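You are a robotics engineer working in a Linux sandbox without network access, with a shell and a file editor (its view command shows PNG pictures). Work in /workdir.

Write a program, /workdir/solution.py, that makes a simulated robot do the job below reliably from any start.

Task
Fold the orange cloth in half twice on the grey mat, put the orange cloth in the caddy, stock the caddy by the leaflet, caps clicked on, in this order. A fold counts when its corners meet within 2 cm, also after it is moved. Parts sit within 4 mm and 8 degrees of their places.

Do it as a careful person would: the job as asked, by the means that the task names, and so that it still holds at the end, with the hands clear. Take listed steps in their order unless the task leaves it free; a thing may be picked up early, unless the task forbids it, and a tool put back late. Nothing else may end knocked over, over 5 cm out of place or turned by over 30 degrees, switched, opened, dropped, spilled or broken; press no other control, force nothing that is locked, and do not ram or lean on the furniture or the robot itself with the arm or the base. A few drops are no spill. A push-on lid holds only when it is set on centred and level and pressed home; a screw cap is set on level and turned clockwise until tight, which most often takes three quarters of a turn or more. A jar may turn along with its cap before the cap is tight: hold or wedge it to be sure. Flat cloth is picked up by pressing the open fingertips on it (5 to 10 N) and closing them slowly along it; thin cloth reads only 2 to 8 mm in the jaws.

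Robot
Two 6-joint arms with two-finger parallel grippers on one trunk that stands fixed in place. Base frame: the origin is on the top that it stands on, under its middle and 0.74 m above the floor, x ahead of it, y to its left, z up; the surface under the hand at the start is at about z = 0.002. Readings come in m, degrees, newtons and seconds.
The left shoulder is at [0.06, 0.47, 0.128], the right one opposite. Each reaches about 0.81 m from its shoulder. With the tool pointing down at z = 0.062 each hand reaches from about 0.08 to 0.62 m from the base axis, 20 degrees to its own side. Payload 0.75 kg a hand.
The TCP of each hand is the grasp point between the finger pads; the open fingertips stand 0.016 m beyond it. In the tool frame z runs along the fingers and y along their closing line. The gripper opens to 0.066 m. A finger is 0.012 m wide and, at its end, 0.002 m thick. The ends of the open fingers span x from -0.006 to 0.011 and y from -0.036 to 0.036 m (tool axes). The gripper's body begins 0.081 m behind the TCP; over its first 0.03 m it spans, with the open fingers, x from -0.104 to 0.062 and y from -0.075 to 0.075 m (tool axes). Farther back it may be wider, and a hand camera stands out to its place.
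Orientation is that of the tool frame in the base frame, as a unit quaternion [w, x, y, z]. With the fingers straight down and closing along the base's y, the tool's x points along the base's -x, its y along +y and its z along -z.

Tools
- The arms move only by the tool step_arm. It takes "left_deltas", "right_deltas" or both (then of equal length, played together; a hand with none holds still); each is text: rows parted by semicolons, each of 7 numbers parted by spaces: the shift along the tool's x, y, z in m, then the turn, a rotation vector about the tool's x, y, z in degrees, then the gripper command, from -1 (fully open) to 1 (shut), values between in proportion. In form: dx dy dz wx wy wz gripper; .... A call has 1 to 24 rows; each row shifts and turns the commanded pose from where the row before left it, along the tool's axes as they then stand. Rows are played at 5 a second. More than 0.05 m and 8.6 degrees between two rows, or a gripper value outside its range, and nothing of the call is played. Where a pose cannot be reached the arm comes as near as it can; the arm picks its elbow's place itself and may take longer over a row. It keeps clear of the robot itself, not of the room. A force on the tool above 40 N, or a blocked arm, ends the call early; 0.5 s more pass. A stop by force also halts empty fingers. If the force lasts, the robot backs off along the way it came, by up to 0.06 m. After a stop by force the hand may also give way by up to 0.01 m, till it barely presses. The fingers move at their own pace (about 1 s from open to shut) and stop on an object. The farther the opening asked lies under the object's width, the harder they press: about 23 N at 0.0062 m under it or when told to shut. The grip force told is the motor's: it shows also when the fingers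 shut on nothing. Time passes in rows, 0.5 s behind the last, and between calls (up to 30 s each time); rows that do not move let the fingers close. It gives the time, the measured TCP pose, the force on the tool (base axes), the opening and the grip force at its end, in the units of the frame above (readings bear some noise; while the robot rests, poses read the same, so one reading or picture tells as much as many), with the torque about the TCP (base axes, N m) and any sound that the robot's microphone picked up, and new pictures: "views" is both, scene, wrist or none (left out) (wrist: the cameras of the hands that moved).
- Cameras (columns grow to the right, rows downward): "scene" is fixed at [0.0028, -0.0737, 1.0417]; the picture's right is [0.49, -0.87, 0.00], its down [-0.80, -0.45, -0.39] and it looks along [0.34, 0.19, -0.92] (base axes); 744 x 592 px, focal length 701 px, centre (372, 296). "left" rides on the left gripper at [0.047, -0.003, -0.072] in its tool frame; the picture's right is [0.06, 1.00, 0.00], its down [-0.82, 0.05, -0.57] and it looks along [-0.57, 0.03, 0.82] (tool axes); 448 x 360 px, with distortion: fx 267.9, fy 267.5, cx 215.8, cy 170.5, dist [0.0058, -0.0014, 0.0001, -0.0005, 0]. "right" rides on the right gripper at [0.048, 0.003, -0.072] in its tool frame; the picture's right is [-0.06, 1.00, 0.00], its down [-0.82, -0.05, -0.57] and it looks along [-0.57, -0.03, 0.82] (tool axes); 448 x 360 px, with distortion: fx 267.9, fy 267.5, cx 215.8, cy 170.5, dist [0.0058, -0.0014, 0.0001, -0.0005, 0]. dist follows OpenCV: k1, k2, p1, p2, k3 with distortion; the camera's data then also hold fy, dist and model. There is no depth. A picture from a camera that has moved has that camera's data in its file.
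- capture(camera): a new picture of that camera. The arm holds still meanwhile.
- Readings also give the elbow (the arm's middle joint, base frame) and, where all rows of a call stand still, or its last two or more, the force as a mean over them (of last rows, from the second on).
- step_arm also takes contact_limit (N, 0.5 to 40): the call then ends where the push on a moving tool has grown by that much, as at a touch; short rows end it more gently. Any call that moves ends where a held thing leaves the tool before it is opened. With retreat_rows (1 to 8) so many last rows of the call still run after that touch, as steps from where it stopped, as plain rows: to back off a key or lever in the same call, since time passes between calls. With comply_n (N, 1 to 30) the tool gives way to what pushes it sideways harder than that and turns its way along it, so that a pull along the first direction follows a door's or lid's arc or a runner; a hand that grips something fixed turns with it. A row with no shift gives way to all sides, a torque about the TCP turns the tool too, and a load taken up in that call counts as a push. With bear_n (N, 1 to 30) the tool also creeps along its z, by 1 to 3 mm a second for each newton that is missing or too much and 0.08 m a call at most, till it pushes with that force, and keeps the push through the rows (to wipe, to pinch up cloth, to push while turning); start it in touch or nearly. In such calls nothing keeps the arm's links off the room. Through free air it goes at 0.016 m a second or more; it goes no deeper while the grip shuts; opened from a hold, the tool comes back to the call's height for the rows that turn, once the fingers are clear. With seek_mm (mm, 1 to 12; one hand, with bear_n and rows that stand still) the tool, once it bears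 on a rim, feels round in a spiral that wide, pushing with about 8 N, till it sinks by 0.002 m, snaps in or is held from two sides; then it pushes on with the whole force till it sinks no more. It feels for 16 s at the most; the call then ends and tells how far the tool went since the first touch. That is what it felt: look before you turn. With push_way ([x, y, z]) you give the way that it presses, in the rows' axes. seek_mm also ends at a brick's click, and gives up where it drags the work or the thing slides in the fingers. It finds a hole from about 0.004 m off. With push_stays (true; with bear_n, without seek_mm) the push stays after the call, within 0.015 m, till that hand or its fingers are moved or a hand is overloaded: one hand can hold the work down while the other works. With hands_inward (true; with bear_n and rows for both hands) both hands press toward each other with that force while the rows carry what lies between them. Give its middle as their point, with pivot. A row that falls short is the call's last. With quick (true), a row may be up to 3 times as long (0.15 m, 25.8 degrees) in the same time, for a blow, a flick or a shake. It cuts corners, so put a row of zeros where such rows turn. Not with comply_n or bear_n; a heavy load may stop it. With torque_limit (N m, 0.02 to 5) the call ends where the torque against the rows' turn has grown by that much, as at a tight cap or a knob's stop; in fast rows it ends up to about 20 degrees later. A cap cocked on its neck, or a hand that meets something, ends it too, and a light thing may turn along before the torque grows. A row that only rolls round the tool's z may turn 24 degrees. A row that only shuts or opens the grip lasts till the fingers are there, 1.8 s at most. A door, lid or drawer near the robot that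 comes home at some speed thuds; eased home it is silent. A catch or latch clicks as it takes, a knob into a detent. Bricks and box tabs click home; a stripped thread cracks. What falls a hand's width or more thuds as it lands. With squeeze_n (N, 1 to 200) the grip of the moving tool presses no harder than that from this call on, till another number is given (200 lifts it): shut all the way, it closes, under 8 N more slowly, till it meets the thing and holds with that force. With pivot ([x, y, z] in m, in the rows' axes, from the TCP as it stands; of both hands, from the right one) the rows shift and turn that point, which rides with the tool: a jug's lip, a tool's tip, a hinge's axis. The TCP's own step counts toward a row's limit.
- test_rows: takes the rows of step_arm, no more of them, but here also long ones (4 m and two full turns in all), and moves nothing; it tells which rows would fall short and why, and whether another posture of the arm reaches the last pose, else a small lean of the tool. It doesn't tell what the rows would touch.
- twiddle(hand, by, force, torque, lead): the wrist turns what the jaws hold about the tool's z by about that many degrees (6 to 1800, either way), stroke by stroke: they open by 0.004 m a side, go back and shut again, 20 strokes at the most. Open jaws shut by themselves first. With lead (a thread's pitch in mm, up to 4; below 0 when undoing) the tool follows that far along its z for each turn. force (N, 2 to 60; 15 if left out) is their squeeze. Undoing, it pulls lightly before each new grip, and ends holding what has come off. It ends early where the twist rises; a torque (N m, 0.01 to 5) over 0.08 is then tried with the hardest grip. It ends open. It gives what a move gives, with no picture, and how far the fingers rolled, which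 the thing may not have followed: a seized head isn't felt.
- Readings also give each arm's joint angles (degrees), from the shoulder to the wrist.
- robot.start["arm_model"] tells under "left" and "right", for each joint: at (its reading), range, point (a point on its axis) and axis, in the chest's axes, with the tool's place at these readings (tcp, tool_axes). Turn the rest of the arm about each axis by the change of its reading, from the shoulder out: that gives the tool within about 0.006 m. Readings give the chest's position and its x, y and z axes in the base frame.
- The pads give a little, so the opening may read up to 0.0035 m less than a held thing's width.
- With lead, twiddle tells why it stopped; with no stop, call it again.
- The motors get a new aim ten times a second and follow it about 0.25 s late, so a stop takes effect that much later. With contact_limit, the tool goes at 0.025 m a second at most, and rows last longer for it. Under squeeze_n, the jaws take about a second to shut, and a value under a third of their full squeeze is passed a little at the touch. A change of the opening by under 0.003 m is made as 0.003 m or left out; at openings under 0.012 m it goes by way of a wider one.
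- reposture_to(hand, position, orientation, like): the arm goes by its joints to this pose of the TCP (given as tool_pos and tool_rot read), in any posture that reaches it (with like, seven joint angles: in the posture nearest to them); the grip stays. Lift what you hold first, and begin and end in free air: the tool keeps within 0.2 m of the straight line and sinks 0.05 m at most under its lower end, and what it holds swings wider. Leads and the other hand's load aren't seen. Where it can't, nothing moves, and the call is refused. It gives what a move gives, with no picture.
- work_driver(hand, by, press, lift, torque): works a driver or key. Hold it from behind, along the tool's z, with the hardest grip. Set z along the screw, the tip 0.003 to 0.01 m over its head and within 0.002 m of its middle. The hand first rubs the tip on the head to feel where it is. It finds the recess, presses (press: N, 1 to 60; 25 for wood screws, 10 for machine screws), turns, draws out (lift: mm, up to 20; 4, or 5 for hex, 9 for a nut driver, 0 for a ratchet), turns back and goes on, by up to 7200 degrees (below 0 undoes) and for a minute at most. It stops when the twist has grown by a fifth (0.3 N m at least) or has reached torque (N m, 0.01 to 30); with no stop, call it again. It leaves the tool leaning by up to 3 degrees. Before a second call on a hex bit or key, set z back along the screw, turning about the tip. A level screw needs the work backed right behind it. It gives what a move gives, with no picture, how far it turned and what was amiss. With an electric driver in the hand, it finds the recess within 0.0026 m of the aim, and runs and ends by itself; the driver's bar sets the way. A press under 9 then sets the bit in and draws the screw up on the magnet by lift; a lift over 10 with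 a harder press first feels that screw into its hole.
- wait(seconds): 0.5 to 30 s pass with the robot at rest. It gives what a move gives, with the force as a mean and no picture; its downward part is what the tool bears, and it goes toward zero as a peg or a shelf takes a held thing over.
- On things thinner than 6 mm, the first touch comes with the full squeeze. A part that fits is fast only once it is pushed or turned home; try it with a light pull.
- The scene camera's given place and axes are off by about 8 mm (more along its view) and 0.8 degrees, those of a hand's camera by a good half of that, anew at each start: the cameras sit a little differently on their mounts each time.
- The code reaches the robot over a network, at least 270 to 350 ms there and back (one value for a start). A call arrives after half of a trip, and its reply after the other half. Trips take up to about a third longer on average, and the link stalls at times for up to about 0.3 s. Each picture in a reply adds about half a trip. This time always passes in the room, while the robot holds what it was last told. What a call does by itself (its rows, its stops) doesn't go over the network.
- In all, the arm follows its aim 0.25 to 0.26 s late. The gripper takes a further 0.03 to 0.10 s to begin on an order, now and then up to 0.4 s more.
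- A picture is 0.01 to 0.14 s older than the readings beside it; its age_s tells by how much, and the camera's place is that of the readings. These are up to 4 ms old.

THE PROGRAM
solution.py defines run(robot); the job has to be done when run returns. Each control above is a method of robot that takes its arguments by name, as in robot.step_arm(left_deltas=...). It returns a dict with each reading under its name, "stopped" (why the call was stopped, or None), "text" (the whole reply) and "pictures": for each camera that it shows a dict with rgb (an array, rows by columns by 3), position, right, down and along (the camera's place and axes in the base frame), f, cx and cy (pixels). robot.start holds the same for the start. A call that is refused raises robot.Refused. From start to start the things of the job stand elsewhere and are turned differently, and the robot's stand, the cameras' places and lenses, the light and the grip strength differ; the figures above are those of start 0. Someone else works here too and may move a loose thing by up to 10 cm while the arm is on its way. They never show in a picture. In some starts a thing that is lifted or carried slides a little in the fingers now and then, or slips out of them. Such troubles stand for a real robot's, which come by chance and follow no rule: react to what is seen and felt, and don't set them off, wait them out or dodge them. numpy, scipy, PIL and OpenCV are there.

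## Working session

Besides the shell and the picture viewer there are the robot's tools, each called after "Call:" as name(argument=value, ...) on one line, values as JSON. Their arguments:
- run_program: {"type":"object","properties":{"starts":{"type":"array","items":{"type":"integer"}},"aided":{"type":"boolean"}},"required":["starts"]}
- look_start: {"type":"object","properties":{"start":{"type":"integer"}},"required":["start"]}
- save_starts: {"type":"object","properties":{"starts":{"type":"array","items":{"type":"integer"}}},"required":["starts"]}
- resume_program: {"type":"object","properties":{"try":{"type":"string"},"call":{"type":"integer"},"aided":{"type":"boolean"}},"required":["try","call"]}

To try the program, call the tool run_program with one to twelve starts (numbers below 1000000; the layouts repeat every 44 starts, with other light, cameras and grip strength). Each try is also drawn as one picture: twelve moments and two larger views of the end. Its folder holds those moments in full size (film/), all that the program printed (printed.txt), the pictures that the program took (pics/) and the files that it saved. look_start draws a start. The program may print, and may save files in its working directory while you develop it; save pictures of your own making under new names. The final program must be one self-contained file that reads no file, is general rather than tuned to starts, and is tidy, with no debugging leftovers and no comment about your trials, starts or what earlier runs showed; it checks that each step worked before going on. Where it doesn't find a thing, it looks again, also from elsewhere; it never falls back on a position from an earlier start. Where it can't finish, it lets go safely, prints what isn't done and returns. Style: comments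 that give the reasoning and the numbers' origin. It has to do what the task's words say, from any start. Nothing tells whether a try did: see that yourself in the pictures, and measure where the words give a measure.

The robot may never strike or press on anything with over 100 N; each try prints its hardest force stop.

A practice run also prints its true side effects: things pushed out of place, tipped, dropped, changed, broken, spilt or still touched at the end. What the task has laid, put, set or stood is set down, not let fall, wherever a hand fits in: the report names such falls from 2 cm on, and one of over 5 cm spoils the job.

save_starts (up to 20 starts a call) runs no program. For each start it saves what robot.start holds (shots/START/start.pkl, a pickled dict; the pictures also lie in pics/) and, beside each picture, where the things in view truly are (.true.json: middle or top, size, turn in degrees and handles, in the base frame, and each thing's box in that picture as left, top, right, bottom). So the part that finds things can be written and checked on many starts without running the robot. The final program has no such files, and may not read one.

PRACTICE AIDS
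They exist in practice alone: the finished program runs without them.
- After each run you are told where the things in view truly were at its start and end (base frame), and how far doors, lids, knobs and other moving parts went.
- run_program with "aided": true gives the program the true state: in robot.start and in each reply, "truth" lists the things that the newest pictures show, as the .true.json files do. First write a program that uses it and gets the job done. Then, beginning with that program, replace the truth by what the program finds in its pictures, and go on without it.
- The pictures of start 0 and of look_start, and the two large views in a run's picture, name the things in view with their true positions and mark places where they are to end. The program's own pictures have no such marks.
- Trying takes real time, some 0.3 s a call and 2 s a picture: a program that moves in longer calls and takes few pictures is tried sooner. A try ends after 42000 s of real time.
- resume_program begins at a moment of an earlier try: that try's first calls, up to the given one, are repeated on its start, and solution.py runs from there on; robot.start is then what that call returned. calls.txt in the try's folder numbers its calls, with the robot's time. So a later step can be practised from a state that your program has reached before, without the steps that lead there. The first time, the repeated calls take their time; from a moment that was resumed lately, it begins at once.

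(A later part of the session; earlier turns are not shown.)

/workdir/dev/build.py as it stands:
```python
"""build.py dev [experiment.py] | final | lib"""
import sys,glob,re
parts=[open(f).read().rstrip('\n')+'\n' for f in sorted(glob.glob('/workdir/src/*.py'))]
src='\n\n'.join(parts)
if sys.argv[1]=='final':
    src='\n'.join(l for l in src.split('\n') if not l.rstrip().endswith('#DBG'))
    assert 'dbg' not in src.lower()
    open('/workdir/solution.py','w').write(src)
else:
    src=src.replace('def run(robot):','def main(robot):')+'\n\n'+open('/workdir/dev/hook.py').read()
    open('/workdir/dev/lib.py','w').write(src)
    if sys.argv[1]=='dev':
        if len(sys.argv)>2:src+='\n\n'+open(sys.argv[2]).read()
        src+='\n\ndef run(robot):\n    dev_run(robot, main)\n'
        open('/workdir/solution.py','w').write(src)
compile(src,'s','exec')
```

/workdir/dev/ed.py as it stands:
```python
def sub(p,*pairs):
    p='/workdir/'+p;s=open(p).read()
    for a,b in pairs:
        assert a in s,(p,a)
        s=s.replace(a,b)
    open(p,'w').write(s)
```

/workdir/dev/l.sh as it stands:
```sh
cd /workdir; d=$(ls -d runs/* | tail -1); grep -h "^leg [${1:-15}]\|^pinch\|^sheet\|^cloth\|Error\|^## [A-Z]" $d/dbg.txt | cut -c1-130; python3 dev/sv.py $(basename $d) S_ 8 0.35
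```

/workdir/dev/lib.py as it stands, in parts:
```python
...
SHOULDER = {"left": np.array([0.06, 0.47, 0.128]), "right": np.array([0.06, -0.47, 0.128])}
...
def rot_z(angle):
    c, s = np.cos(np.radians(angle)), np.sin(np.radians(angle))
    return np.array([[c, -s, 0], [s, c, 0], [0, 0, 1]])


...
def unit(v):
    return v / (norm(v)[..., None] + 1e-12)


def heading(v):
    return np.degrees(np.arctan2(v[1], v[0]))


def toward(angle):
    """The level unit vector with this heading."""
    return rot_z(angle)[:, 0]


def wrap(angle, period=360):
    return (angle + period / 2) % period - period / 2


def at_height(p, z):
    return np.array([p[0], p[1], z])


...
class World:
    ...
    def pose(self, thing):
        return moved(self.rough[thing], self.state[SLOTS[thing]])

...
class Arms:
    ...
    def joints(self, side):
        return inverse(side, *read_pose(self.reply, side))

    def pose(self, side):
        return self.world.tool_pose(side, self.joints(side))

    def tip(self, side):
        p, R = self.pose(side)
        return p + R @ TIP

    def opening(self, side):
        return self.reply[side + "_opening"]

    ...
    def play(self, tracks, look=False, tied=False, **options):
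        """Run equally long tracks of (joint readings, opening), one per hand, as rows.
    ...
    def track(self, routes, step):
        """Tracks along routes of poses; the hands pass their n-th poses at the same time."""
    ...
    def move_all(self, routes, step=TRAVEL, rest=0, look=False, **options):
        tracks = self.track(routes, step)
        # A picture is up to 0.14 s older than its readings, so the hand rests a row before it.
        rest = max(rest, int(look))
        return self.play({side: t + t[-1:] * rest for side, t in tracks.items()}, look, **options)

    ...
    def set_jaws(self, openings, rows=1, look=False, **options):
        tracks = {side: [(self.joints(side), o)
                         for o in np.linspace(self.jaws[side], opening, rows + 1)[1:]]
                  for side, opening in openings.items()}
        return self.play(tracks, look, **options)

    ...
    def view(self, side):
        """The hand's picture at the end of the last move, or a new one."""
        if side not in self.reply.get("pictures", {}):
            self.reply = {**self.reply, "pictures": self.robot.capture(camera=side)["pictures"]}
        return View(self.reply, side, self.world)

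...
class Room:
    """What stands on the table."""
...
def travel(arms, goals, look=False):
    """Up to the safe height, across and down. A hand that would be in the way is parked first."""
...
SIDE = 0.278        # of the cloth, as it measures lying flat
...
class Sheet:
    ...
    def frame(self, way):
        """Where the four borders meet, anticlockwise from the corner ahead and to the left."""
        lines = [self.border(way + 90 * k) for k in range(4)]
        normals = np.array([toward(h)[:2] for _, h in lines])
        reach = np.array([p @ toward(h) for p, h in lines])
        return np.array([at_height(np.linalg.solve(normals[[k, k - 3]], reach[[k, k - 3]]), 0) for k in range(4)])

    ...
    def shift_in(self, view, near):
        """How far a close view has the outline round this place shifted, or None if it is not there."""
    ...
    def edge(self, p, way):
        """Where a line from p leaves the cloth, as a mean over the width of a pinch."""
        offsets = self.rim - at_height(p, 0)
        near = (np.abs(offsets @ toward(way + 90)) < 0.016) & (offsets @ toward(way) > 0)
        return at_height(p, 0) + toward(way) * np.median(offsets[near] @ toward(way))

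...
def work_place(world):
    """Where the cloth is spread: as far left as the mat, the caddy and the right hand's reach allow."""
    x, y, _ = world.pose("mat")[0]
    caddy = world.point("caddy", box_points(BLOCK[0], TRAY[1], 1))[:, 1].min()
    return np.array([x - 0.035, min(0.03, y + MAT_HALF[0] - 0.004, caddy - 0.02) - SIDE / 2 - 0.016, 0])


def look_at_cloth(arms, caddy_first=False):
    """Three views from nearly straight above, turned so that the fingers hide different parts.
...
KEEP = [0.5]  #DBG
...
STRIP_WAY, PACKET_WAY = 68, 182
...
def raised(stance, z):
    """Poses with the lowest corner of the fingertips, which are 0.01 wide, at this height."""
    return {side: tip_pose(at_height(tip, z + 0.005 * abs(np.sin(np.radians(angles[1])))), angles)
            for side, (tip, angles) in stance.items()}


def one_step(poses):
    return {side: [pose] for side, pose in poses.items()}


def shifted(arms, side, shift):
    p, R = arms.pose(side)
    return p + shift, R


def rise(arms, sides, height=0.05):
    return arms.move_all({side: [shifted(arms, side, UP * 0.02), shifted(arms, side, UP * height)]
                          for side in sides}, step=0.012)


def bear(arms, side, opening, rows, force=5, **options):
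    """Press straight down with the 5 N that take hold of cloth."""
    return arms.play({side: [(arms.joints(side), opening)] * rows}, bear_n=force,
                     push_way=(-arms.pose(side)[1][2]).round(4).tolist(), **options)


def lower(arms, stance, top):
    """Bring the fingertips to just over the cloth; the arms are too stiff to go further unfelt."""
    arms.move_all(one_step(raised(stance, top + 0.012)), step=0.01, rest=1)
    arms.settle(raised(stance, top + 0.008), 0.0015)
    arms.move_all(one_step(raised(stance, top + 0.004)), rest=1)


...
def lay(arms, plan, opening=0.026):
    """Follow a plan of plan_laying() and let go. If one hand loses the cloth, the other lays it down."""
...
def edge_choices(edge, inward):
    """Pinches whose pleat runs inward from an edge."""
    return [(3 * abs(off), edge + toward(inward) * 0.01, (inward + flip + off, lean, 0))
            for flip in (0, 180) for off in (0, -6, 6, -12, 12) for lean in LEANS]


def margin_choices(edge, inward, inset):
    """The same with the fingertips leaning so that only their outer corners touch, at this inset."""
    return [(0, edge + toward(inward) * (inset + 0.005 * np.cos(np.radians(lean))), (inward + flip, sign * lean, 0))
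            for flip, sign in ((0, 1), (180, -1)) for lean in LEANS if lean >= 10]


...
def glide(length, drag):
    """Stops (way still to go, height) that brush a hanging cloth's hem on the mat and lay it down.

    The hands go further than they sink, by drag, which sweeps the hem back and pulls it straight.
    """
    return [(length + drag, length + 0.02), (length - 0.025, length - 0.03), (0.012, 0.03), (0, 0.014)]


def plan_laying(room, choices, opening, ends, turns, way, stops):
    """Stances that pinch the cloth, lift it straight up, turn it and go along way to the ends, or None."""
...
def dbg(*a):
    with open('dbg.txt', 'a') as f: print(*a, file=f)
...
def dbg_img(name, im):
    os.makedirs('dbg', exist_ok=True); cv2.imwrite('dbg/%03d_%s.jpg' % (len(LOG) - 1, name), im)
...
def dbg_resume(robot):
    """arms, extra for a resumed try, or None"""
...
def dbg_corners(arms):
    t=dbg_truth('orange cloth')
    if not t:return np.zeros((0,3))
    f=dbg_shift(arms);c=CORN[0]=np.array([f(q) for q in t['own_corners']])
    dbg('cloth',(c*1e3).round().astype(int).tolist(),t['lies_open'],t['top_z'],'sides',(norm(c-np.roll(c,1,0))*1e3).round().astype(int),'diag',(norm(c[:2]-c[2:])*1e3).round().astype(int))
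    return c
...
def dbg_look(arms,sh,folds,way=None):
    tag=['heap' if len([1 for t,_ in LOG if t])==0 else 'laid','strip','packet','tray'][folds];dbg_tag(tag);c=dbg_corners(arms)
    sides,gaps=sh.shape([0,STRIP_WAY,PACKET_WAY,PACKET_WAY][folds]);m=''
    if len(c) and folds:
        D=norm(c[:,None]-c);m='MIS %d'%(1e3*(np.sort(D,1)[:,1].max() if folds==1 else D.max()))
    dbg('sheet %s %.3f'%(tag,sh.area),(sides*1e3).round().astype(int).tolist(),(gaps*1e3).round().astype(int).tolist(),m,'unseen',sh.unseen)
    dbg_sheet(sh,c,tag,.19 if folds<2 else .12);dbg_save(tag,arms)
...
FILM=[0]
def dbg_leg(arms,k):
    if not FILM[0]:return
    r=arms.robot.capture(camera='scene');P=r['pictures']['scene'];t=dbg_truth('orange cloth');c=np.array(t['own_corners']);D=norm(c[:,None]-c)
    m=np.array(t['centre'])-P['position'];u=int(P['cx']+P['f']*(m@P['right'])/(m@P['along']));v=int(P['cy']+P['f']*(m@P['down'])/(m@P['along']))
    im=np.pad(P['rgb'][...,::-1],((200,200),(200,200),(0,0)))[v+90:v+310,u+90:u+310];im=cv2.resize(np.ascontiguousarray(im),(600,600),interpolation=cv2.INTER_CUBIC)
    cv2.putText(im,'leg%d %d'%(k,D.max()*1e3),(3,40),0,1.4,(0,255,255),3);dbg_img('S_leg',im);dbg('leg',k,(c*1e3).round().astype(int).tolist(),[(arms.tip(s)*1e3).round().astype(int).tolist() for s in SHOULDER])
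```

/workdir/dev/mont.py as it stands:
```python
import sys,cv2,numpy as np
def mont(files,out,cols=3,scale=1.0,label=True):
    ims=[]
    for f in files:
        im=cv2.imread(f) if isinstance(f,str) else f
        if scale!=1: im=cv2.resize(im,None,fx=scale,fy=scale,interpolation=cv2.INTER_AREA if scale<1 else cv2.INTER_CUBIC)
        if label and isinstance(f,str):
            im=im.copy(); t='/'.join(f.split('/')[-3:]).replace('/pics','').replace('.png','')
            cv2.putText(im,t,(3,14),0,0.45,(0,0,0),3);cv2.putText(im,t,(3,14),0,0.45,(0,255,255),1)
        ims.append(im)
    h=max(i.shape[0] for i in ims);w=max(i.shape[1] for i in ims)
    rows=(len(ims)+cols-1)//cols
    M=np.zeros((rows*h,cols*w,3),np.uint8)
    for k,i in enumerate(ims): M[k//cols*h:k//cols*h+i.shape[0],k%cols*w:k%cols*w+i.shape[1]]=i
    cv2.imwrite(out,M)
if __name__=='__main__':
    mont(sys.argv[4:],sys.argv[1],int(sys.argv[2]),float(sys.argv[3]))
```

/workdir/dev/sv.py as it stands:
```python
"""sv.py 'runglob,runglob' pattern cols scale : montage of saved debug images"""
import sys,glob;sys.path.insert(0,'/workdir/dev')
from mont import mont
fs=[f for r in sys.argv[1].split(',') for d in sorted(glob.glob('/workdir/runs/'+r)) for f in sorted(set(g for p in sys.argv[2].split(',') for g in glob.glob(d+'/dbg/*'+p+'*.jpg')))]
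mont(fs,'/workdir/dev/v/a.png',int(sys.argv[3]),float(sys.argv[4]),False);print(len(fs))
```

Call:
resume_program(try="031_start4", call=95, aided=true)

```text
start 4: the program ran to its end; ended at 377 s after 29 calls; force stops 0; side effects: none; picture: runs/042_start4/film.png
truly, at the start (base frame, m): orange cloth middle [0.421, -0.167, 0.018], its own corners [[0.313, -0.2, 0.003], [0.39, -0.211, 0.003], [0.505, -0.234, 0.003], [0.436, -0.023, 0.004]], 40% lying open; grey mat top [0.375, -0.145, 0.002], turned -90.0 degrees; caddy top [0.446, 0.2, 0.004], turned -90.0 degrees; white spray bottle middle [0.431, 0.341, 0.048], turned -5.0 degrees; red air blower middle [0.281, 0.462, 0.059], turned -89.0 degrees; yellow swab tube middle [0.182, 0.332, 0.039], turned 141.0 degrees; green putty pot middle [0.23, 0.213, 0.022], turned 122.0 degrees; blue bottle cap middle [0.486, 0.443, 0.015], turned 138.0 degrees; black tube cap middle [0.367, 0.422, 0.009], turned -102.0 degrees; green pot lid middle [0.192, 0.132, 0.008], turned 8.0 degrees; teal cleaning caddy middle [0.415, 0.2, 0.017], turned -90.0 degrees; leaflet middle [0.644, 0.285, 0.133], turned -90.0 degrees
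truly, at the end (base frame, m): orange cloth middle [0.291, -0.068, 0.01], its own corners [[0.361, -0.142, 0.004], [0.373, -0.126, 0.006], [0.351, -0.135, 0.003], [0.298, -0.125, 0.003]], 26% lying open; grey mat top [0.375, -0.145, 0.002], turned -90.0 degrees; caddy top [0.446, 0.2, 0.004], turned -90.0 degrees; white spray bottle middle [0.431, 0.341, 0.048], turned -5.0 degrees; red air blower middle [0.281, 0.462, 0.059], turned -89.0 degrees; yellow swab tube middle [0.182, 0.332, 0.039], turned 141.0 degrees; green putty pot middle [0.23, 0.213, 0.022], turned 122.0 degrees; blue bottle cap middle [0.486, 0.443, 0.015], turned 138.0 degrees; black tube cap middle [0.367, 0.422, 0.009], turned -102.0 degrees; green pot lid middle [0.192, 0.132, 0.008], turned 8.0 degrees; teal cleaning caddy middle [0.415, 0.2, 0.017], turned -90.0 degrees; leaflet middle [0.644, 0.285, 0.133], turned -90.0 degrees; yellow data lead middle [0.33, -0.453, 0.002]; red data lead middle [0.233, -0.453, 0.002]; blue data lead middle [0.427, -0.453, 0.002]
```

```bash
cd /workdir; bash dev/l.sh 0135; grep "^plan" runs/042*/dbg.txt;  python3 dev/sv.py 042_start4 S_ 4 0.5
```

```text
cloth [[458, -193, 5], [456, -185, 4], [198, -81, 3], [199, -90, 4]] 0.51 0.018 sides [279   8 278   9] diag [283 274]
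pinch left 0.0017
pinch right 0.0068
leg 0 [[424, -186, 6], [433, -181, 6], [192, -78, 3], [206, -92, 4]] [[371, -23, 39], [331, -119, 36]]
leg 1 [[318, -165, 59], [335, -151, 35], [270, -118, 32], [274, -135, 60]] [[371, -23, 157], [330, -119, 154]]
leg 3 [[396, -151, 12], [406, -134, 6], [376, -133, 3], [322, -126, 4]] [[363, -7, 106], [364, -111, 104]]
leg 5 [[361, -142, 4], [372, -126, 5], [351, -135, 3], [298, -125, 3]] [[250, -13, 17], [253, -116, 12]]
cloth [[374, -140, 4], [386, -124, 6], [364, -133, 3], [311, -124, 3]] 0.26 0.028 sides [65 20 24 54] diag [12 75]
sheet packet 0.282 [164, 156, 143, 130] [2, 15, 5, 1] MIS 75 unseen 0
7
plan [{'l': [377, -21, -113, 40, 0], 'r': [333, -122, -23, 0, 7]}, {'l': [377, -21, -113, 40, 0], 'r': [333, -122, -23, 0, 7]}, {'l': [460, -3, -88, 40, 0], 'r': [464, -112, 2, 5, 15]}, {'l': [365, -7, -88, 40, 0], 'r': [369, -115, 2, 5, 15]}, {'l': [263, -10, -88, 40, 0], 'r': [267, -119, 2, 5, 15]}, {'l': [251, -11, -88, 40, 0], 'r': [255, -119, 2, 5, 15]}]
7
```

View /workdir/dev/v/a.png

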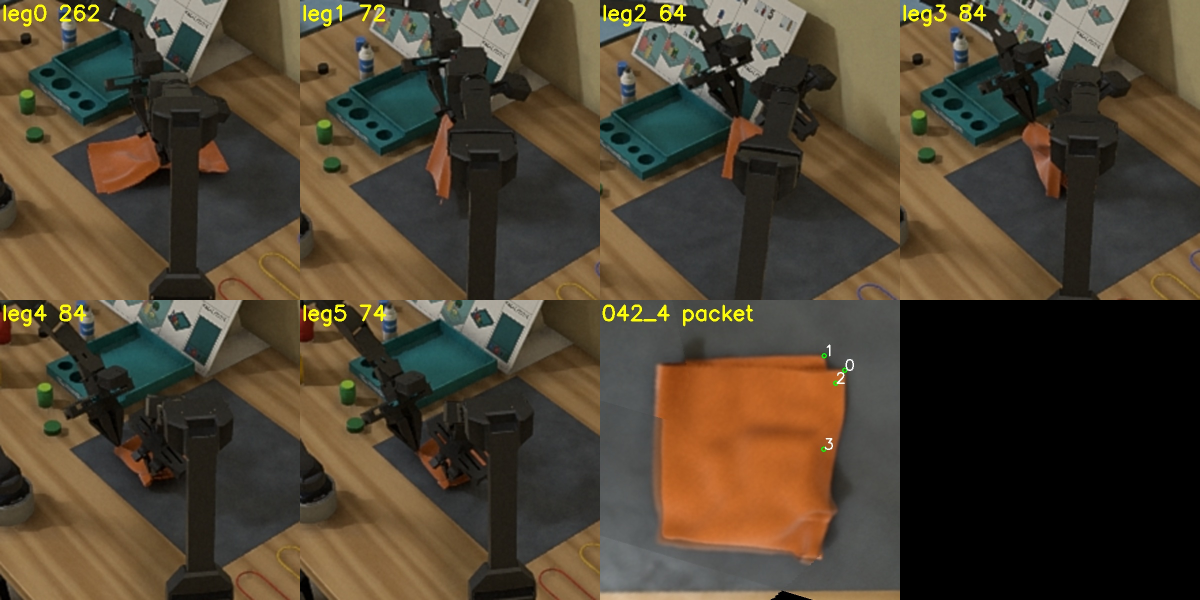

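```bash
cd /workdir; cat > dev/x23.py <<'E'
def snap(arms,name):
    im=cv2.resize(np.ascontiguousarray(arms.view('right').rgb[0:300,70:370,::-1]),(600,600),interpolation=cv2.INTER_CUBIC);cv2.putText(im,name,(3,40),0,1.4,(0,255,255),3);dbg_img('S_t',im)
def drag(arms,side,shift,op,pre=4):
    tr=arms.track({side:[shifted(arms,side,shift)]},.005)[side];t0=arms.tip(side)
    arms.play({side:[(arms.joints(side),op)]*pre+tr+tr[-1:]},bear_n=3,push_way=(-arms.pose(side)[1][2]).round(4).tolist());dbg('pinch drag',((arms.tip(side)-t0)*1e3).round(1))
def main(robot):
    arms,e=dbg_resume(robot);room=Room(arms.world);FILM[0]=1;KEEP[0]=1;op=.036
    sh=look_at_cloth(arms);dbg_corners(arms);q=sh.frame(STRIP_WAY);o,c=(q[1]+q[2])/2,(q[0]+q[3])/2;out=heading(o-c);u=toward(out)
    eo=at_height(sh.edge(o-u*.05,out),.005);ec=at_height(sh.edge(c+u*.05,out+180),.005)
    ch={'left':margin_choices(ec,out,.007),'right':margin_choices(eo,out+180,.011)}
    line=ch['left'][0][1]-ch['right'][0][1];turn=wrap(PACKET_WAY+90-heading(line),180);mid=work_place(room.world)+[-.1,.06,0]
    ends={s:mid+g*rot_z(turn)@line/2 for s,g in zip(SHOULDER,(1,-1))}
    plan=plan_laying(room,ch,op,ends,dict.fromkeys(SHOULDER,turn),PACKET_WAY,glide(SIDE/2,.07));st=plan[0]
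    (lt,la),(rt,ra)=st['left'],st['right'];arms.jaws.update(left=op,right=op)
    L={'left':(lt+u*INS,la)};travel(arms,{**raised(L,.055),**raised({'right':st['right']},.055)},look=True);snap(arms,'before');dbg_leg(arms,6)
    lower(arms,L,.009);drag(arms,'left',-u*DRAG,op);dbg_leg(arms,7);snap(arms,'dragged')
    v=arms.view('right');s=sh.shift_in(v,rt);dbg('pinch shift',s@u);R={'right':(rt+u*.007+s,ra)}
    lower(arms,R,.003);bear(arms,'right',op,5,squeeze_n=200);snap(arms,'down');bear(arms,'right',0,1,squeeze_n=20);dbg('pinch',arms.opening('right'));snap(arms,'shut')
    drag(arms,'left',u*BACK,op,0);dbg_leg(arms,8);snap(arms,'back')
    rise(arms,['left'],.025);lower(arms,{'left':st['left']},.005);bear(arms,'left',op,5,squeeze_n=200);bear(arms,'left',0,1,squeeze_n=20);dbg('pinch',arms.opening('left'))
    arms.move_all(one_step(raised(st,.04)),step=.008,tied=True);lay(arms,plan)
    sh=look_at_cloth(arms);dbg_look(arms,sh,2)
INS=.03;DRAG=.024;BACK=.018
E
python3 dev/build.py dev dev/x23.py
```

```text
(no output)
```

Call:
resume_program(try="031_start4", call=95, aided=true)

```text
start 4: the program ran to its end; ended at 407 s after 48 calls; force stops 0; side effects: none; picture: runs/043_start4/film.png
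truly, at the start (base frame, m): orange cloth middle [0.421, -0.167, 0.018], its own corners [[0.313, -0.2, 0.003], [0.39, -0.211, 0.003], [0.505, -0.234, 0.003], [0.436, -0.023, 0.004]], 40% lying open; grey mat top [0.375, -0.145, 0.002], turned -90.0 degrees; caddy top [0.446, 0.2, 0.004], turned -90.0 degrees; white spray bottle middle [0.431, 0.341, 0.048], turned -5.0 degrees; red air blower middle [0.281, 0.462, 0.059], turned -89.0 degrees; yellow swab tube middle [0.182, 0.332, 0.039], turned 141.0 degrees; green putty pot middle [0.23, 0.213, 0.022], turned 122.0 degrees; blue bottle cap middle [0.486, 0.443, 0.015], turned 138.0 degrees; black tube cap middle [0.367, 0.422, 0.009], turned -102.0 degrees; green pot lid middle [0.192, 0.132, 0.008], turned 8.0 degrees; teal cleaning caddy middle [0.415, 0.2, 0.017], turned -90.0 degrees; leaflet middle [0.644, 0.285, 0.133], turned -90.0 degrees
truly, at the end (base frame, m): orange cloth middle [0.317, -0.033, 0.011], its own corners [[0.367, -0.116, 0.007], [0.411, -0.012, 0.016], [0.362, -0.059, 0.003], [0.361, -0.134, 0.006]], 32% lying open; grey mat top [0.375, -0.145, 0.002], turned -90.0 degrees; caddy top [0.446, 0.2, 0.004], turned -90.0 degrees; white spray bottle middle [0.431, 0.341, 0.048], turned -5.0 degrees; red air blower middle [0.281, 0.462, 0.059], turned -89.0 degrees; yellow swab tube middle [0.182, 0.332, 0.039], turned 141.0 degrees; green putty pot middle [0.23, 0.213, 0.022], turned 122.0 degrees; blue bottle cap middle [0.486, 0.443, 0.015], turned 138.0 degrees; black tube cap middle [0.367, 0.422, 0.009], turned -102.0 degrees; green pot lid middle [0.192, 0.132, 0.008], turned 8.0 degrees; teal cleaning caddy middle [0.415, 0.2, 0.017], turned -90.0 degrees; leaflet middle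 [0.644, 0.285, 0.133], turned -90.0 degrees; yellow data lead middle [0.33, -0.453, 0.002]; red data lead middle [0.233, -0.453, 0.002]; blue data lead middle [0.427, -0.453, 0.002]
```

```bash
cd /workdir; bash dev/l.sh 15678; python3 dev/sv.py 043_start4 S_ 5 0.5
```

```text
cloth [[458, -193, 5], [456, -185, 4], [198, -81, 3], [199, -90, 4]] 0.51 0.018 sides [279   8 278   9] diag [283 274]
leg 6 [[444, -195, 5], [442, -187, 4], [185, -81, 3], [186, -90, 4]] [[365, -48, 58], [331, -130, 59]]
pinch drag [ 0.9  9.4 -9.2]
leg 7 [[439, -189, 5], [442, -187, 5], [185, -81, 3], [189, -83, 5]] [[366, -40, 9], [331, -131, 57]]
pinch shift -0.005543026558183444
pinch 0.002
pinch drag [ 3.8 -6.2 -0.4]
leg 8 [[426, -193, 5], [442, -187, 5], [185, -81, 3], [195, -92, 4]] [[370, -45, 9], [329, -129, 5]]
pinch 0.002
leg 1 [[328, -122, 28], [392, -86, 4], [287, -91, 3], [308, -134, 27]] [[373, -21, 154], [329, -130, 155]]
leg 5 [[367, -115, 8], [410, -12, 16], [362, -59, 3], [361, -134, 5]] [[252, -7, 11], [254, -122, 13]]
cloth [[380, -114, 7], [423, -10, 16], [375, -57, 3], [374, -132, 6]] 0.32 0.036 sides [ 19 113  69  75] diag [ 57 132]
sheet packet 0.341 [141, 230, 210, 141] [6, 0, 73, 4] MIS 132 unseen 0
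14
14
```

View /workdir/dev/v/a.png

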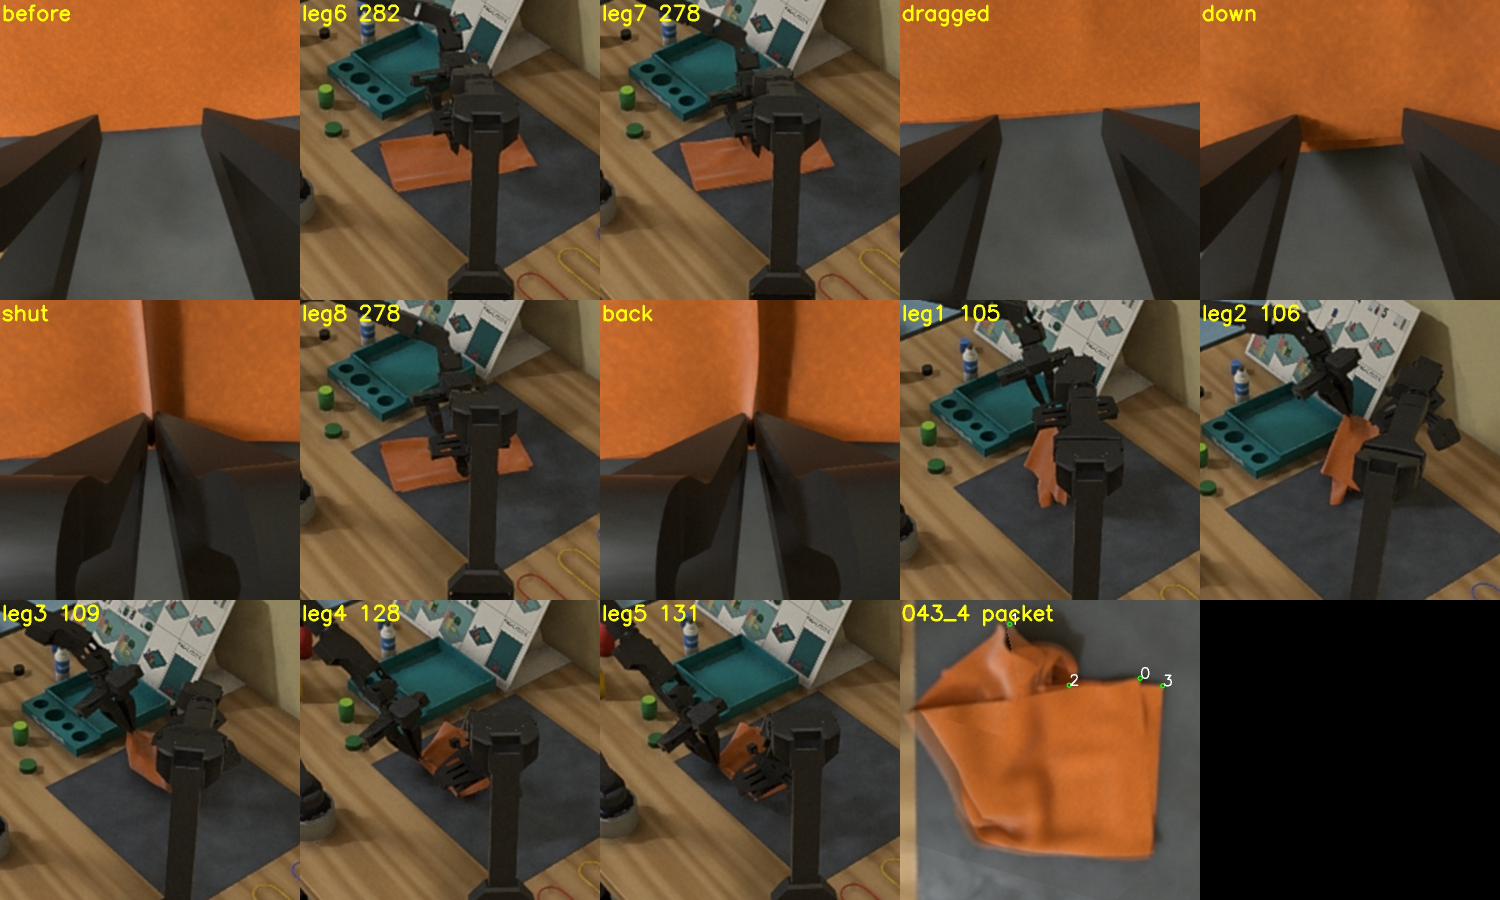

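```bash
cd /workdir; cat > dev/x23.py <<'E'
def snap(arms,name):
    im=cv2.resize(np.ascontiguousarray(arms.view('right').rgb[0:300,70:370,::-1]),(600,600),interpolation=cv2.INTER_CUBIC);cv2.putText(im,name,(3,40),0,1.4,(0,255,255),3);dbg_img('S_t',im)
def main(robot):
    arms,e=dbg_resume(robot);room=Room(arms.world);FILM[0]=1;KEEP[0]=1;op=.036
    sh=look_at_cloth(arms);dbg_corners(arms);q=sh.frame(STRIP_WAY);o,c=(q[1]+q[2])/2,(q[0]+q[3])/2;out=heading(o-c);u=toward(out)
    eo=at_height(sh.edge(o-u*.05,out),.005);ec=at_height(sh.edge(c+u*.05,out+180),.005)
    ch={'left':margin_choices(ec,out,INS),'right':margin_choices(eo,out+180,.011)}
    line=ch['left'][0][1]-ch['right'][0][1];turn=wrap(PACKET_WAY+90-heading(line),180);mid=work_place(room.world)+[-.1,.06,0];line=line+unit(line)*KEEPOUT
    ends={s:mid+g*rot_z(turn)@line/2 for s,g in zip(SHOULDER,(1,-1))}
    plan=plan_laying(room,ch,op,ends,dict.fromkeys(SHOULDER,turn),PACKET_WAY,glide(SIDE/2,.07));st=plan[0]
    (lt,la),(rt,ra)=st['left'],st['right'];arms.jaws.update(left=op,right=op)
    travel(arms,raised(st,.055),look=True);dbg_leg(arms,6)
    lower(arms,{'left':st['left']},.005);bear(arms,'left',op,5,squeeze_n=200);bear(arms,'left',0,1,squeeze_n=20);dbg('pinch',arms.opening('left'));snap(arms,'pinched')
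    arms.move_all(one_step(raised({'left':(lt,la)},.012)),tied=True);arms.move_all(one_step(raised({'left':(lt-u*DRAG,la)},.012)),step=.006,rest=1,tied=True);dbg_leg(arms,7);snap(arms,'dragged')
    v=arms.view('right');s=sh.shift_in(v,rt);dbg('pinch shift',s@u);R={'right':(rt+u*.007+s,ra)}
    lower(arms,R,.003);bear(arms,'right',op,5,squeeze_n=200);snap(arms,'down');bear(arms,'right',0,1,squeeze_n=20);dbg('pinch',arms.opening('right'));snap(arms,'shut')
    st['left']=plan[1]['left']=None
    st['left']=(lt-u*KEEPOUT,la);plan[1]['left']=(at_height(lt-u*KEEPOUT,plan[1]['right'][0][2]),la)
    arms.move_all(one_step(raised({'left':st['left']},.012)),step=.006,rest=1,tied=True);dbg_leg(arms,8);snap(arms,'back')
    arms.move_all(one_step(raised(st,.04)),step=.008,tied=True);snap(arms,'up');lay(arms,plan)
    sh=look_at_cloth(arms);dbg_look(arms,sh,2)
INS=.016;DRAG=.022;KEEPOUT=.008
E
python3 dev/build.py dev dev/x23.py
```

```text
(no output)
```

Call:
resume_program(try="031_start4", call=95, aided=true)

```text
start 4: the program ran to its end; ended at 342 s after 15 calls; force stops 0; side effects: screen cloth is still touched; picture: runs/044_start4/film.png
truly, at the start (base frame, m): orange cloth middle [0.421, -0.167, 0.018], its own corners [[0.313, -0.2, 0.003], [0.39, -0.211, 0.003], [0.505, -0.234, 0.003], [0.436, -0.023, 0.004]], 40% lying open; grey mat top [0.375, -0.145, 0.002], turned -90.0 degrees; caddy top [0.446, 0.2, 0.004], turned -90.0 degrees; white spray bottle middle [0.431, 0.341, 0.048], turned -5.0 degrees; red air blower middle [0.281, 0.462, 0.059], turned -89.0 degrees; yellow swab tube middle [0.182, 0.332, 0.039], turned 141.0 degrees; green putty pot middle [0.23, 0.213, 0.022], turned 122.0 degrees; blue bottle cap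 middle [0.486, 0.443, 0.015], turned 138.0 degrees; black tube cap middle [0.367, 0.422, 0.009], turned -102.0 degrees; green pot lid middle [0.192, 0.132, 0.008], turned 8.0 degrees; teal cleaning caddy middle [0.415, 0.2, 0.017], turned -90.0 degrees; leaflet middle [0.644, 0.285, 0.133], turned -90.0 degrees
truly, at the end (base frame, m): orange cloth middle [0.346, -0.064, 0.006], its own corners [[0.431, -0.176, 0.006], [0.43, -0.176, 0.005], [0.202, -0.076, 0.003], [0.209, -0.08, 0.005]], 47% lying open; grey mat top [0.375, -0.145, 0.002], turned -90.0 degrees; caddy top [0.446, 0.2, 0.004], turned -90.0 degrees; white spray bottle middle [0.431, 0.341, 0.048], turned -5.0 degrees; red air blower middle [0.281, 0.462, 0.059], turned -89.0 degrees; yellow swab tube middle [0.182, 0.332, 0.039], turned 141.0 degrees; green putty pot middle [0.23, 0.213, 0.022], turned 122.0 degrees; blue bottle cap middle [0.486, 0.443, 0.015], turned 138.0 degrees; black tube cap middle [0.367, 0.422, 0.009], turned -102.0 degrees; green pot lid middle [0.192, 0.132, 0.008], turned 8.0 degrees; teal cleaning caddy middle [0.415, 0.2, 0.017], turned -90.0 degrees; yellow data lead middle [0.33, -0.453, 0.002]; red data lead middle [0.233, -0.453, 0.002]; blue data lead middle [0.427, -0.453, 0.002]; leaflet middle [0.644, 0.285, 0.133], turned -90.0 degrees; yellow data plug middle [0.306, -0.545, 0.004], turned 90.0 degrees
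l: Input operand 0 does not have enough dimensions (has 0, gufunc core with signature (n?,k),(k,m?)->(n?,m?) requires 1)
```

```bash
cd /workdir; bash dev/l.sh 15678; python3 dev/sv.py 044_start4 S_ 5 0.5
```

```text
cloth [[458, -193, 5], [456, -185, 4], [198, -81, 3], [199, -90, 4]] 0.51 0.018 sides [279   8 278   9] diag [283 274]
leg 6 [[444, -195, 5], [442, -187, 4], [185, -81, 3], [186, -90, 4]] [[372, -30, 58], [330, -127, 57]]
pinch 0.002
leg 7 [[431, -176, 6], [430, -176, 5], [202, -76, 3], [209, -80, 5]] [[380, -8, 10], [329, -128, 54]]
ValueError: matmul: Input operand 0 does not have enough dimensions (has 0, gufunc core with signature (n?,k),(k,m?)->(n?,m?) requ
4
4
```

View /workdir/dev/v/a.png

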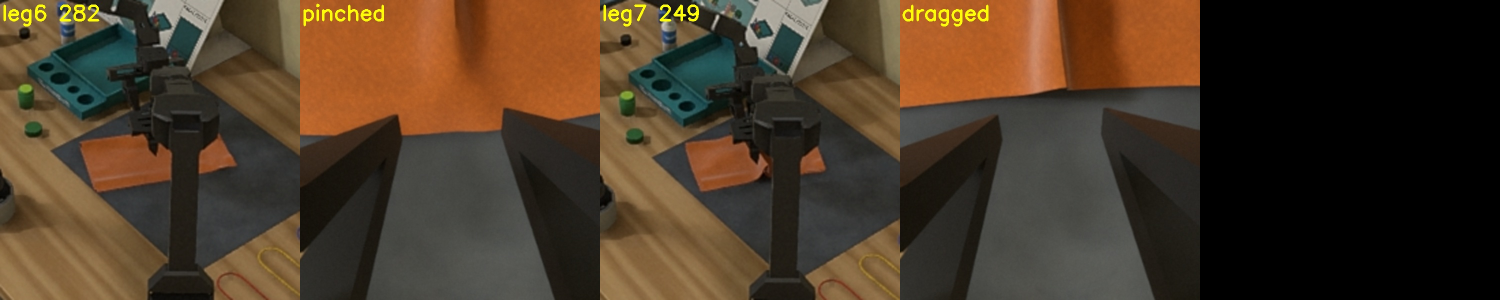

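```bash
cd /workdir; cat > dev/x23.py <<'E'
def snap(arms,name):
    im=cv2.resize(np.ascontiguousarray(arms.view('right').rgb[0:300,70:370,::-1]),(600,600),interpolation=cv2.INTER_CUBIC);cv2.putText(im,name,(3,40),0,1.4,(0,255,255),3);dbg_img('S_t',im)
def main(robot):
    arms,e=dbg_resume(robot);room=Room(arms.world);FILM[0]=1;KEEP[0]=1;op=.036
    sh=look_at_cloth(arms);dbg_corners(arms);q=sh.frame(STRIP_WAY);o,c=(q[1]+q[2])/2,(q[0]+q[3])/2;out=heading(o-c);u=toward(out)
    eo=at_height(sh.edge(o-u*.05,out),.005);ec=at_height(sh.edge(c+u*.05,out+180),.005)
    ch={'left':margin_choices(ec-u*DRAG,out,INS),'right':edge_choices(eo-u*(DRAG-.008),out+180)}
    line=ch['left'][0][1]-ch['right'][0][1];turn=wrap(PACKET_WAY+90-heading(line),180);mid=work_place(room.world)+[-.1,.06,0]
    ends={s:mid+g*rot_z(turn)@line/2 for s,g in zip(SHOULDER,(1,-1))}
    plan=plan_laying(room,ch,op,ends,dict.fromkeys(SHOULDER,turn),PACKET_WAY,glide(SIDE/2,.07));st=plan[0]
    (lt,la),(rt,ra)=st['left'],st['right'];arms.jaws.update(left=op,right=OPR);L={'left':(lt+u*DRAG,la)}
    travel(arms,raised({**st,**L},.055),look=True);dbg_leg(arms,6)
    lower(arms,L,.005);bear(arms,'left',op,5,squeeze_n=200);bear(arms,'left',0,1,squeeze_n=20);dbg('pinch',arms.opening('left'))
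    arms.move_all(one_step(raised(L,.012)),tied=True);arms.move_all(one_step(raised({'left':(lt,la)},.012)),step=.006,rest=1,tied=True);dbg_leg(arms,7);snap(arms,'dragged')
    sh.rim=sh.rim-u*(DRAG-.008);v=arms.view('right');s=sh.shift_in(v,rt);dbg('pinch shift',s@u);R={'right':(rt+s,ra)}
    lower(arms,R,.005);bear(arms,'right',OPR,5,squeeze_n=200);snap(arms,'down');bear(arms,'right',0,1,squeeze_n=20);dbg('pinch',arms.opening('right'));snap(arms,'shut')
    arms.move_all(one_step(raised(st,.04)),step=.008,tied=True);snap(arms,'up');lay(arms,plan)
    sh=look_at_cloth(arms);dbg_look(arms,sh,2)
INS=.016;DRAG=.025;OPR=.032
E
python3 dev/build.py dev dev/x23.py
```

```text
(no output)
```

Call:
resume_program(try="031_start4", call=95, aided=true)

```text
start 4: the program ran to its end; ended at 396 s after 41 calls; force stops 0; side effects: none; picture: runs/045_start4/film.png
truly, at the start (base frame, m): orange cloth middle [0.421, -0.167, 0.018], its own corners [[0.313, -0.2, 0.003], [0.39, -0.211, 0.003], [0.505, -0.234, 0.003], [0.436, -0.023, 0.004]], 40% lying open; grey mat top [0.375, -0.145, 0.002], turned -90.0 degrees; caddy top [0.446, 0.2, 0.004], turned -90.0 degrees; white spray bottle middle [0.431, 0.341, 0.048], turned -5.0 degrees; red air blower middle [0.281, 0.462, 0.059], turned -89.0 degrees; yellow swab tube middle [0.182, 0.332, 0.039], turned 141.0 degrees; green putty pot middle [0.23, 0.213, 0.022], turned 122.0 degrees; blue bottle cap middle [0.486, 0.443, 0.015], turned 138.0 degrees; black tube cap middle [0.367, 0.422, 0.009], turned -102.0 degrees; green pot lid middle [0.192, 0.132, 0.008], turned 8.0 degrees; teal cleaning caddy middle [0.415, 0.2, 0.017], turned -90.0 degrees; leaflet middle [0.644, 0.285, 0.133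], turned -90.0 degrees
truly, at the end (base frame, m): orange cloth middle [0.296, -0.067, 0.007], its own corners [[0.341, -0.15, 0.003], [0.365, -0.129, 0.008], [0.367, -0.132, 0.004], [0.343, -0.144, 0.003]], 28% lying open; grey mat top [0.375, -0.145, 0.002], turned -90.0 degrees; caddy top [0.446, 0.2, 0.004], turned -90.0 degrees; white spray bottle middle [0.431, 0.341, 0.048], turned -5.0 degrees; red air blower middle [0.281, 0.462, 0.059], turned -89.0 degrees; yellow swab tube middle [0.182, 0.332, 0.039], turned 141.0 degrees; green putty pot middle [0.23, 0.213, 0.022], turned 122.0 degrees; blue bottle cap middle [0.486, 0.443, 0.015], turned 138.0 degrees; black tube cap middle [0.367, 0.422, 0.009], turned -102.0 degrees; green pot lid middle [0.192, 0.132, 0.008], turned 8.0 degrees; teal cleaning caddy middle [0.415, 0.2, 0.017], turned -90.0 degrees; leaflet middle [0.644, 0.285, 0.133], turned -90.0 degrees; yellow data lead middle [0.33, -0.453, 0.002]; red data lead middle [0.233, -0.453, 0.002]; blue data lead middle [0.427, -0.453, 0.002]
```

```bash
cd /workdir; bash dev/l.sh 15678; python3 dev/sv.py 045_start4 S_ 6 0.45
```

```text
cloth [[458, -193, 5], [456, -185, 4], [198, -81, 3], [199, -90, 4]] 0.51 0.018 sides [279   8 278   9] diag [283 274]
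leg 6 [[444, -195, 5], [442, -187, 4], [185, -81, 3], [186, -90, 4]] [[372, -30, 57], [336, -120, 58]]
pinch 0.002
leg 7 [[432, -175, 6], [431, -174, 5], [202, -77, 3], [209, -81, 5]] [[380, -7, 10], [335, -121, 56]]
pinch shift -0.0036056793149624776
pinch 0.0034
leg 1 [[323, -152, 54], [331, -131, 30], [314, -128, 26], [306, -133, 42]] [[379, -9, 152], [334, -119, 154]]
leg 5 [[342, -150, 3], [365, -128, 8], [367, -131, 4], [343, -144, 3]] [[250, -5, 12], [254, -124, 14]]
cloth [[354, -148, 3], [378, -127, 8], [380, -130, 4], [356, -142, 3]] 0.28 0.028 sides [ 6 32  5 27] diag [32 27]
sheet packet 0.292 [167, 154, 144, 142] [3, 25, 7, 2] MIS 32 unseen 0
12
12
```

View /workdir/dev/v/a.png

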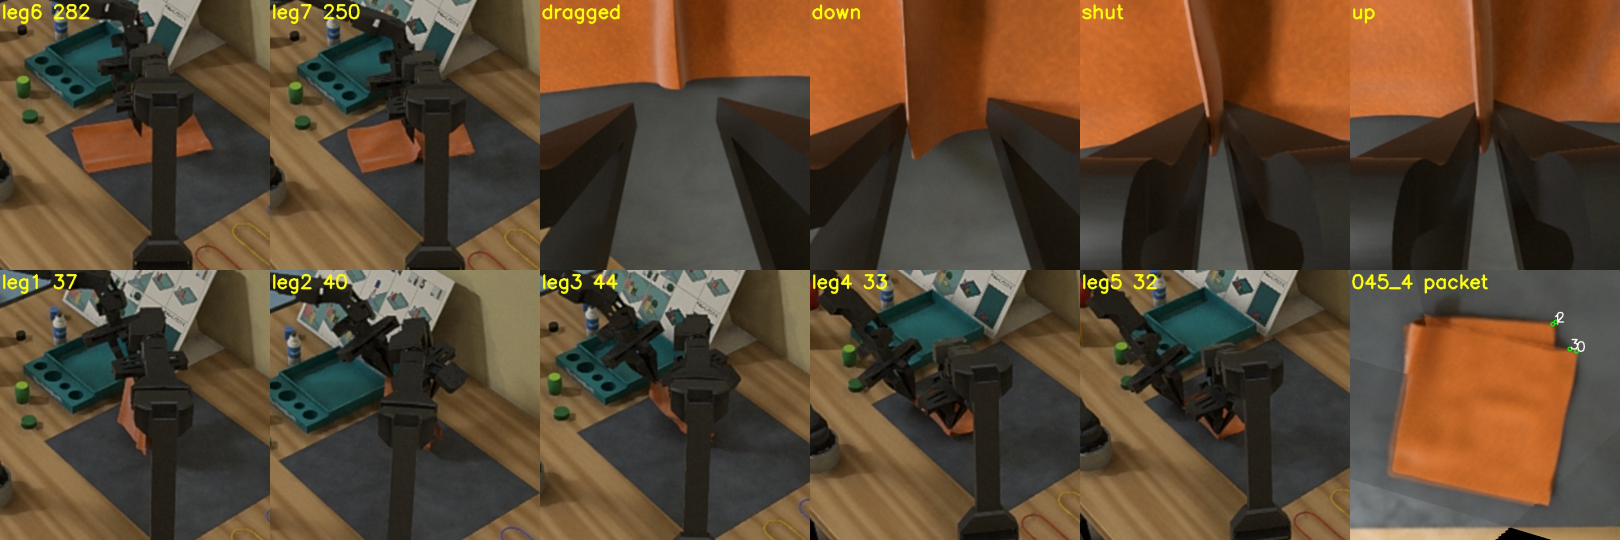

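```bash
cd /workdir; python3 - <<'E'
import sys;sys.path.insert(0,'dev')
from ed import sub
sub('dev/x23.py',
("raised({'left':(lt,la)},.012)","raised({'left':(lt,la)},LZ)"),
("lower(arms,R,.005);bear(arms,'right',OPR,5,squeeze_n=200);snap(arms,'down');bear(arms,'right',0,1,squeeze_n=20)","lower(arms,R,RZ-.004);snap(arms,'down');arms.set_jaws({'right':0},squeeze_n=20)"),
("INS=.016;DRAG=.025;OPR=.032","INS=.016;DRAG=.025;OPR=.044;LZ=.025;RZ=.008"))
E
python3 dev/build.py dev dev/x23.py
```

```text
(no output)
```

Call:
resume_program(try="031_start4", call=95, aided=true)

```text
start 4: the program ran to its end; ended at 393 s after 39 calls; force stops 0; side effects: none; picture: runs/046_start4/film.png
truly, at the start (base frame, m): orange cloth middle [0.421, -0.167, 0.018], its own corners [[0.313, -0.2, 0.003], [0.39, -0.211, 0.003], [0.505, -0.234, 0.003], [0.436, -0.023, 0.004]], 40% lying open; grey mat top [0.375, -0.145, 0.002], turned -90.0 degrees; caddy top [0.446, 0.2, 0.004], turned -90.0 degrees; white spray bottle middle [0.431, 0.341, 0.048], turned -5.0 degrees; red air blower middle [0.281, 0.462, 0.059], turned -89.0 degrees; yellow swab tube middle [0.182, 0.332, 0.039], turned 141.0 degrees; green putty pot middle [0.23, 0.213, 0.022], turned 122.0 degrees; blue bottle cap middle [0.486, 0.443, 0.015], turned 138.0 degrees; black tube cap middle [0.367, 0.422, 0.009], turned -102.0 degrees; green pot lid middle [0.192, 0.132, 0.008], turned 8.0 degrees; teal cleaning caddy middle [0.415, 0.2, 0.017], turned -90.0 degrees; leaflet middle [0.644, 0.285, 0.133], turned -90.0 degrees
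truly, at the end (base frame, m): orange cloth middle [0.291, -0.07, 0.007], its own corners [[0.353, -0.141, 0.007], [0.353, -0.138, 0.006], [0.344, -0.149, 0.005], [0.323, -0.156, 0.003]], 28% lying open; grey mat top [0.375, -0.145, 0.002], turned -90.0 degrees; caddy top [0.446, 0.2, 0.004], turned -90.0 degrees; white spray bottle middle [0.431, 0.341, 0.048], turned -5.0 degrees; red air blower middle [0.281, 0.462, 0.059], turned -89.0 degrees; yellow swab tube middle [0.182, 0.332, 0.039], turned 141.0 degrees; green putty pot middle [0.23, 0.213, 0.022], turned 122.0 degrees; blue bottle cap middle [0.486, 0.443, 0.015], turned 138.0 degrees; black tube cap middle [0.367, 0.422, 0.009], turned -102.0 degrees; green pot lid middle [0.192, 0.132, 0.008], turned 8.0 degrees; teal cleaning caddy middle [0.415, 0.2, 0.017], turned -90.0 degrees; leaflet middle [0.644, 0.285, 0.133], turned -90.0 degrees; yellow data lead middle [0.33, -0.453, 0.002]; red data lead middle [0.233, -0.453, 0.002]; blue data lead middle [0.427, -0.453, 0.002]
```

```bash
cd /workdir; bash dev/l.sh 15678; python3 dev/sv.py 046_start4 S_t,S_packet 6 0.45
```

```text
cloth [[458, -193, 5], [456, -185, 4], [198, -81, 3], [199, -90, 4]] 0.51 0.018 sides [279   8 278   9] diag [283 274]
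leg 6 [[444, -195, 5], [442, -187, 4], [185, -81, 3], [186, -90, 4]] [[375, -29, 58], [336, -121, 57]]
pinch 0.002
leg 7 [[431, -173, 6], [430, -172, 5], [203, -77, 3], [210, -81, 5]] [[380, -6, 19], [336, -121, 54]]
pinch shift -0.005324675086452068
pinch 0.0041
leg 1 [[316, -137, 45], [315, -129, 42], [297, -133, 44], [291, -135, 61]] [[377, -12, 150], [332, -118, 159]]
leg 5 [[353, -140, 7], [353, -137, 6], [344, -149, 5], [323, -156, 3]] [[250, -5, 10], [254, -123, 17]]
cloth [[366, -139, 7], [366, -136, 6], [357, -147, 5], [336, -154, 3]] 0.28 0.023 sides [34  3 14 22] diag [12 35]
sheet packet 0.293 [151, 174, 143, 139] [2, 17, 8, 1] MIS 35 unseen 0
12
5
```

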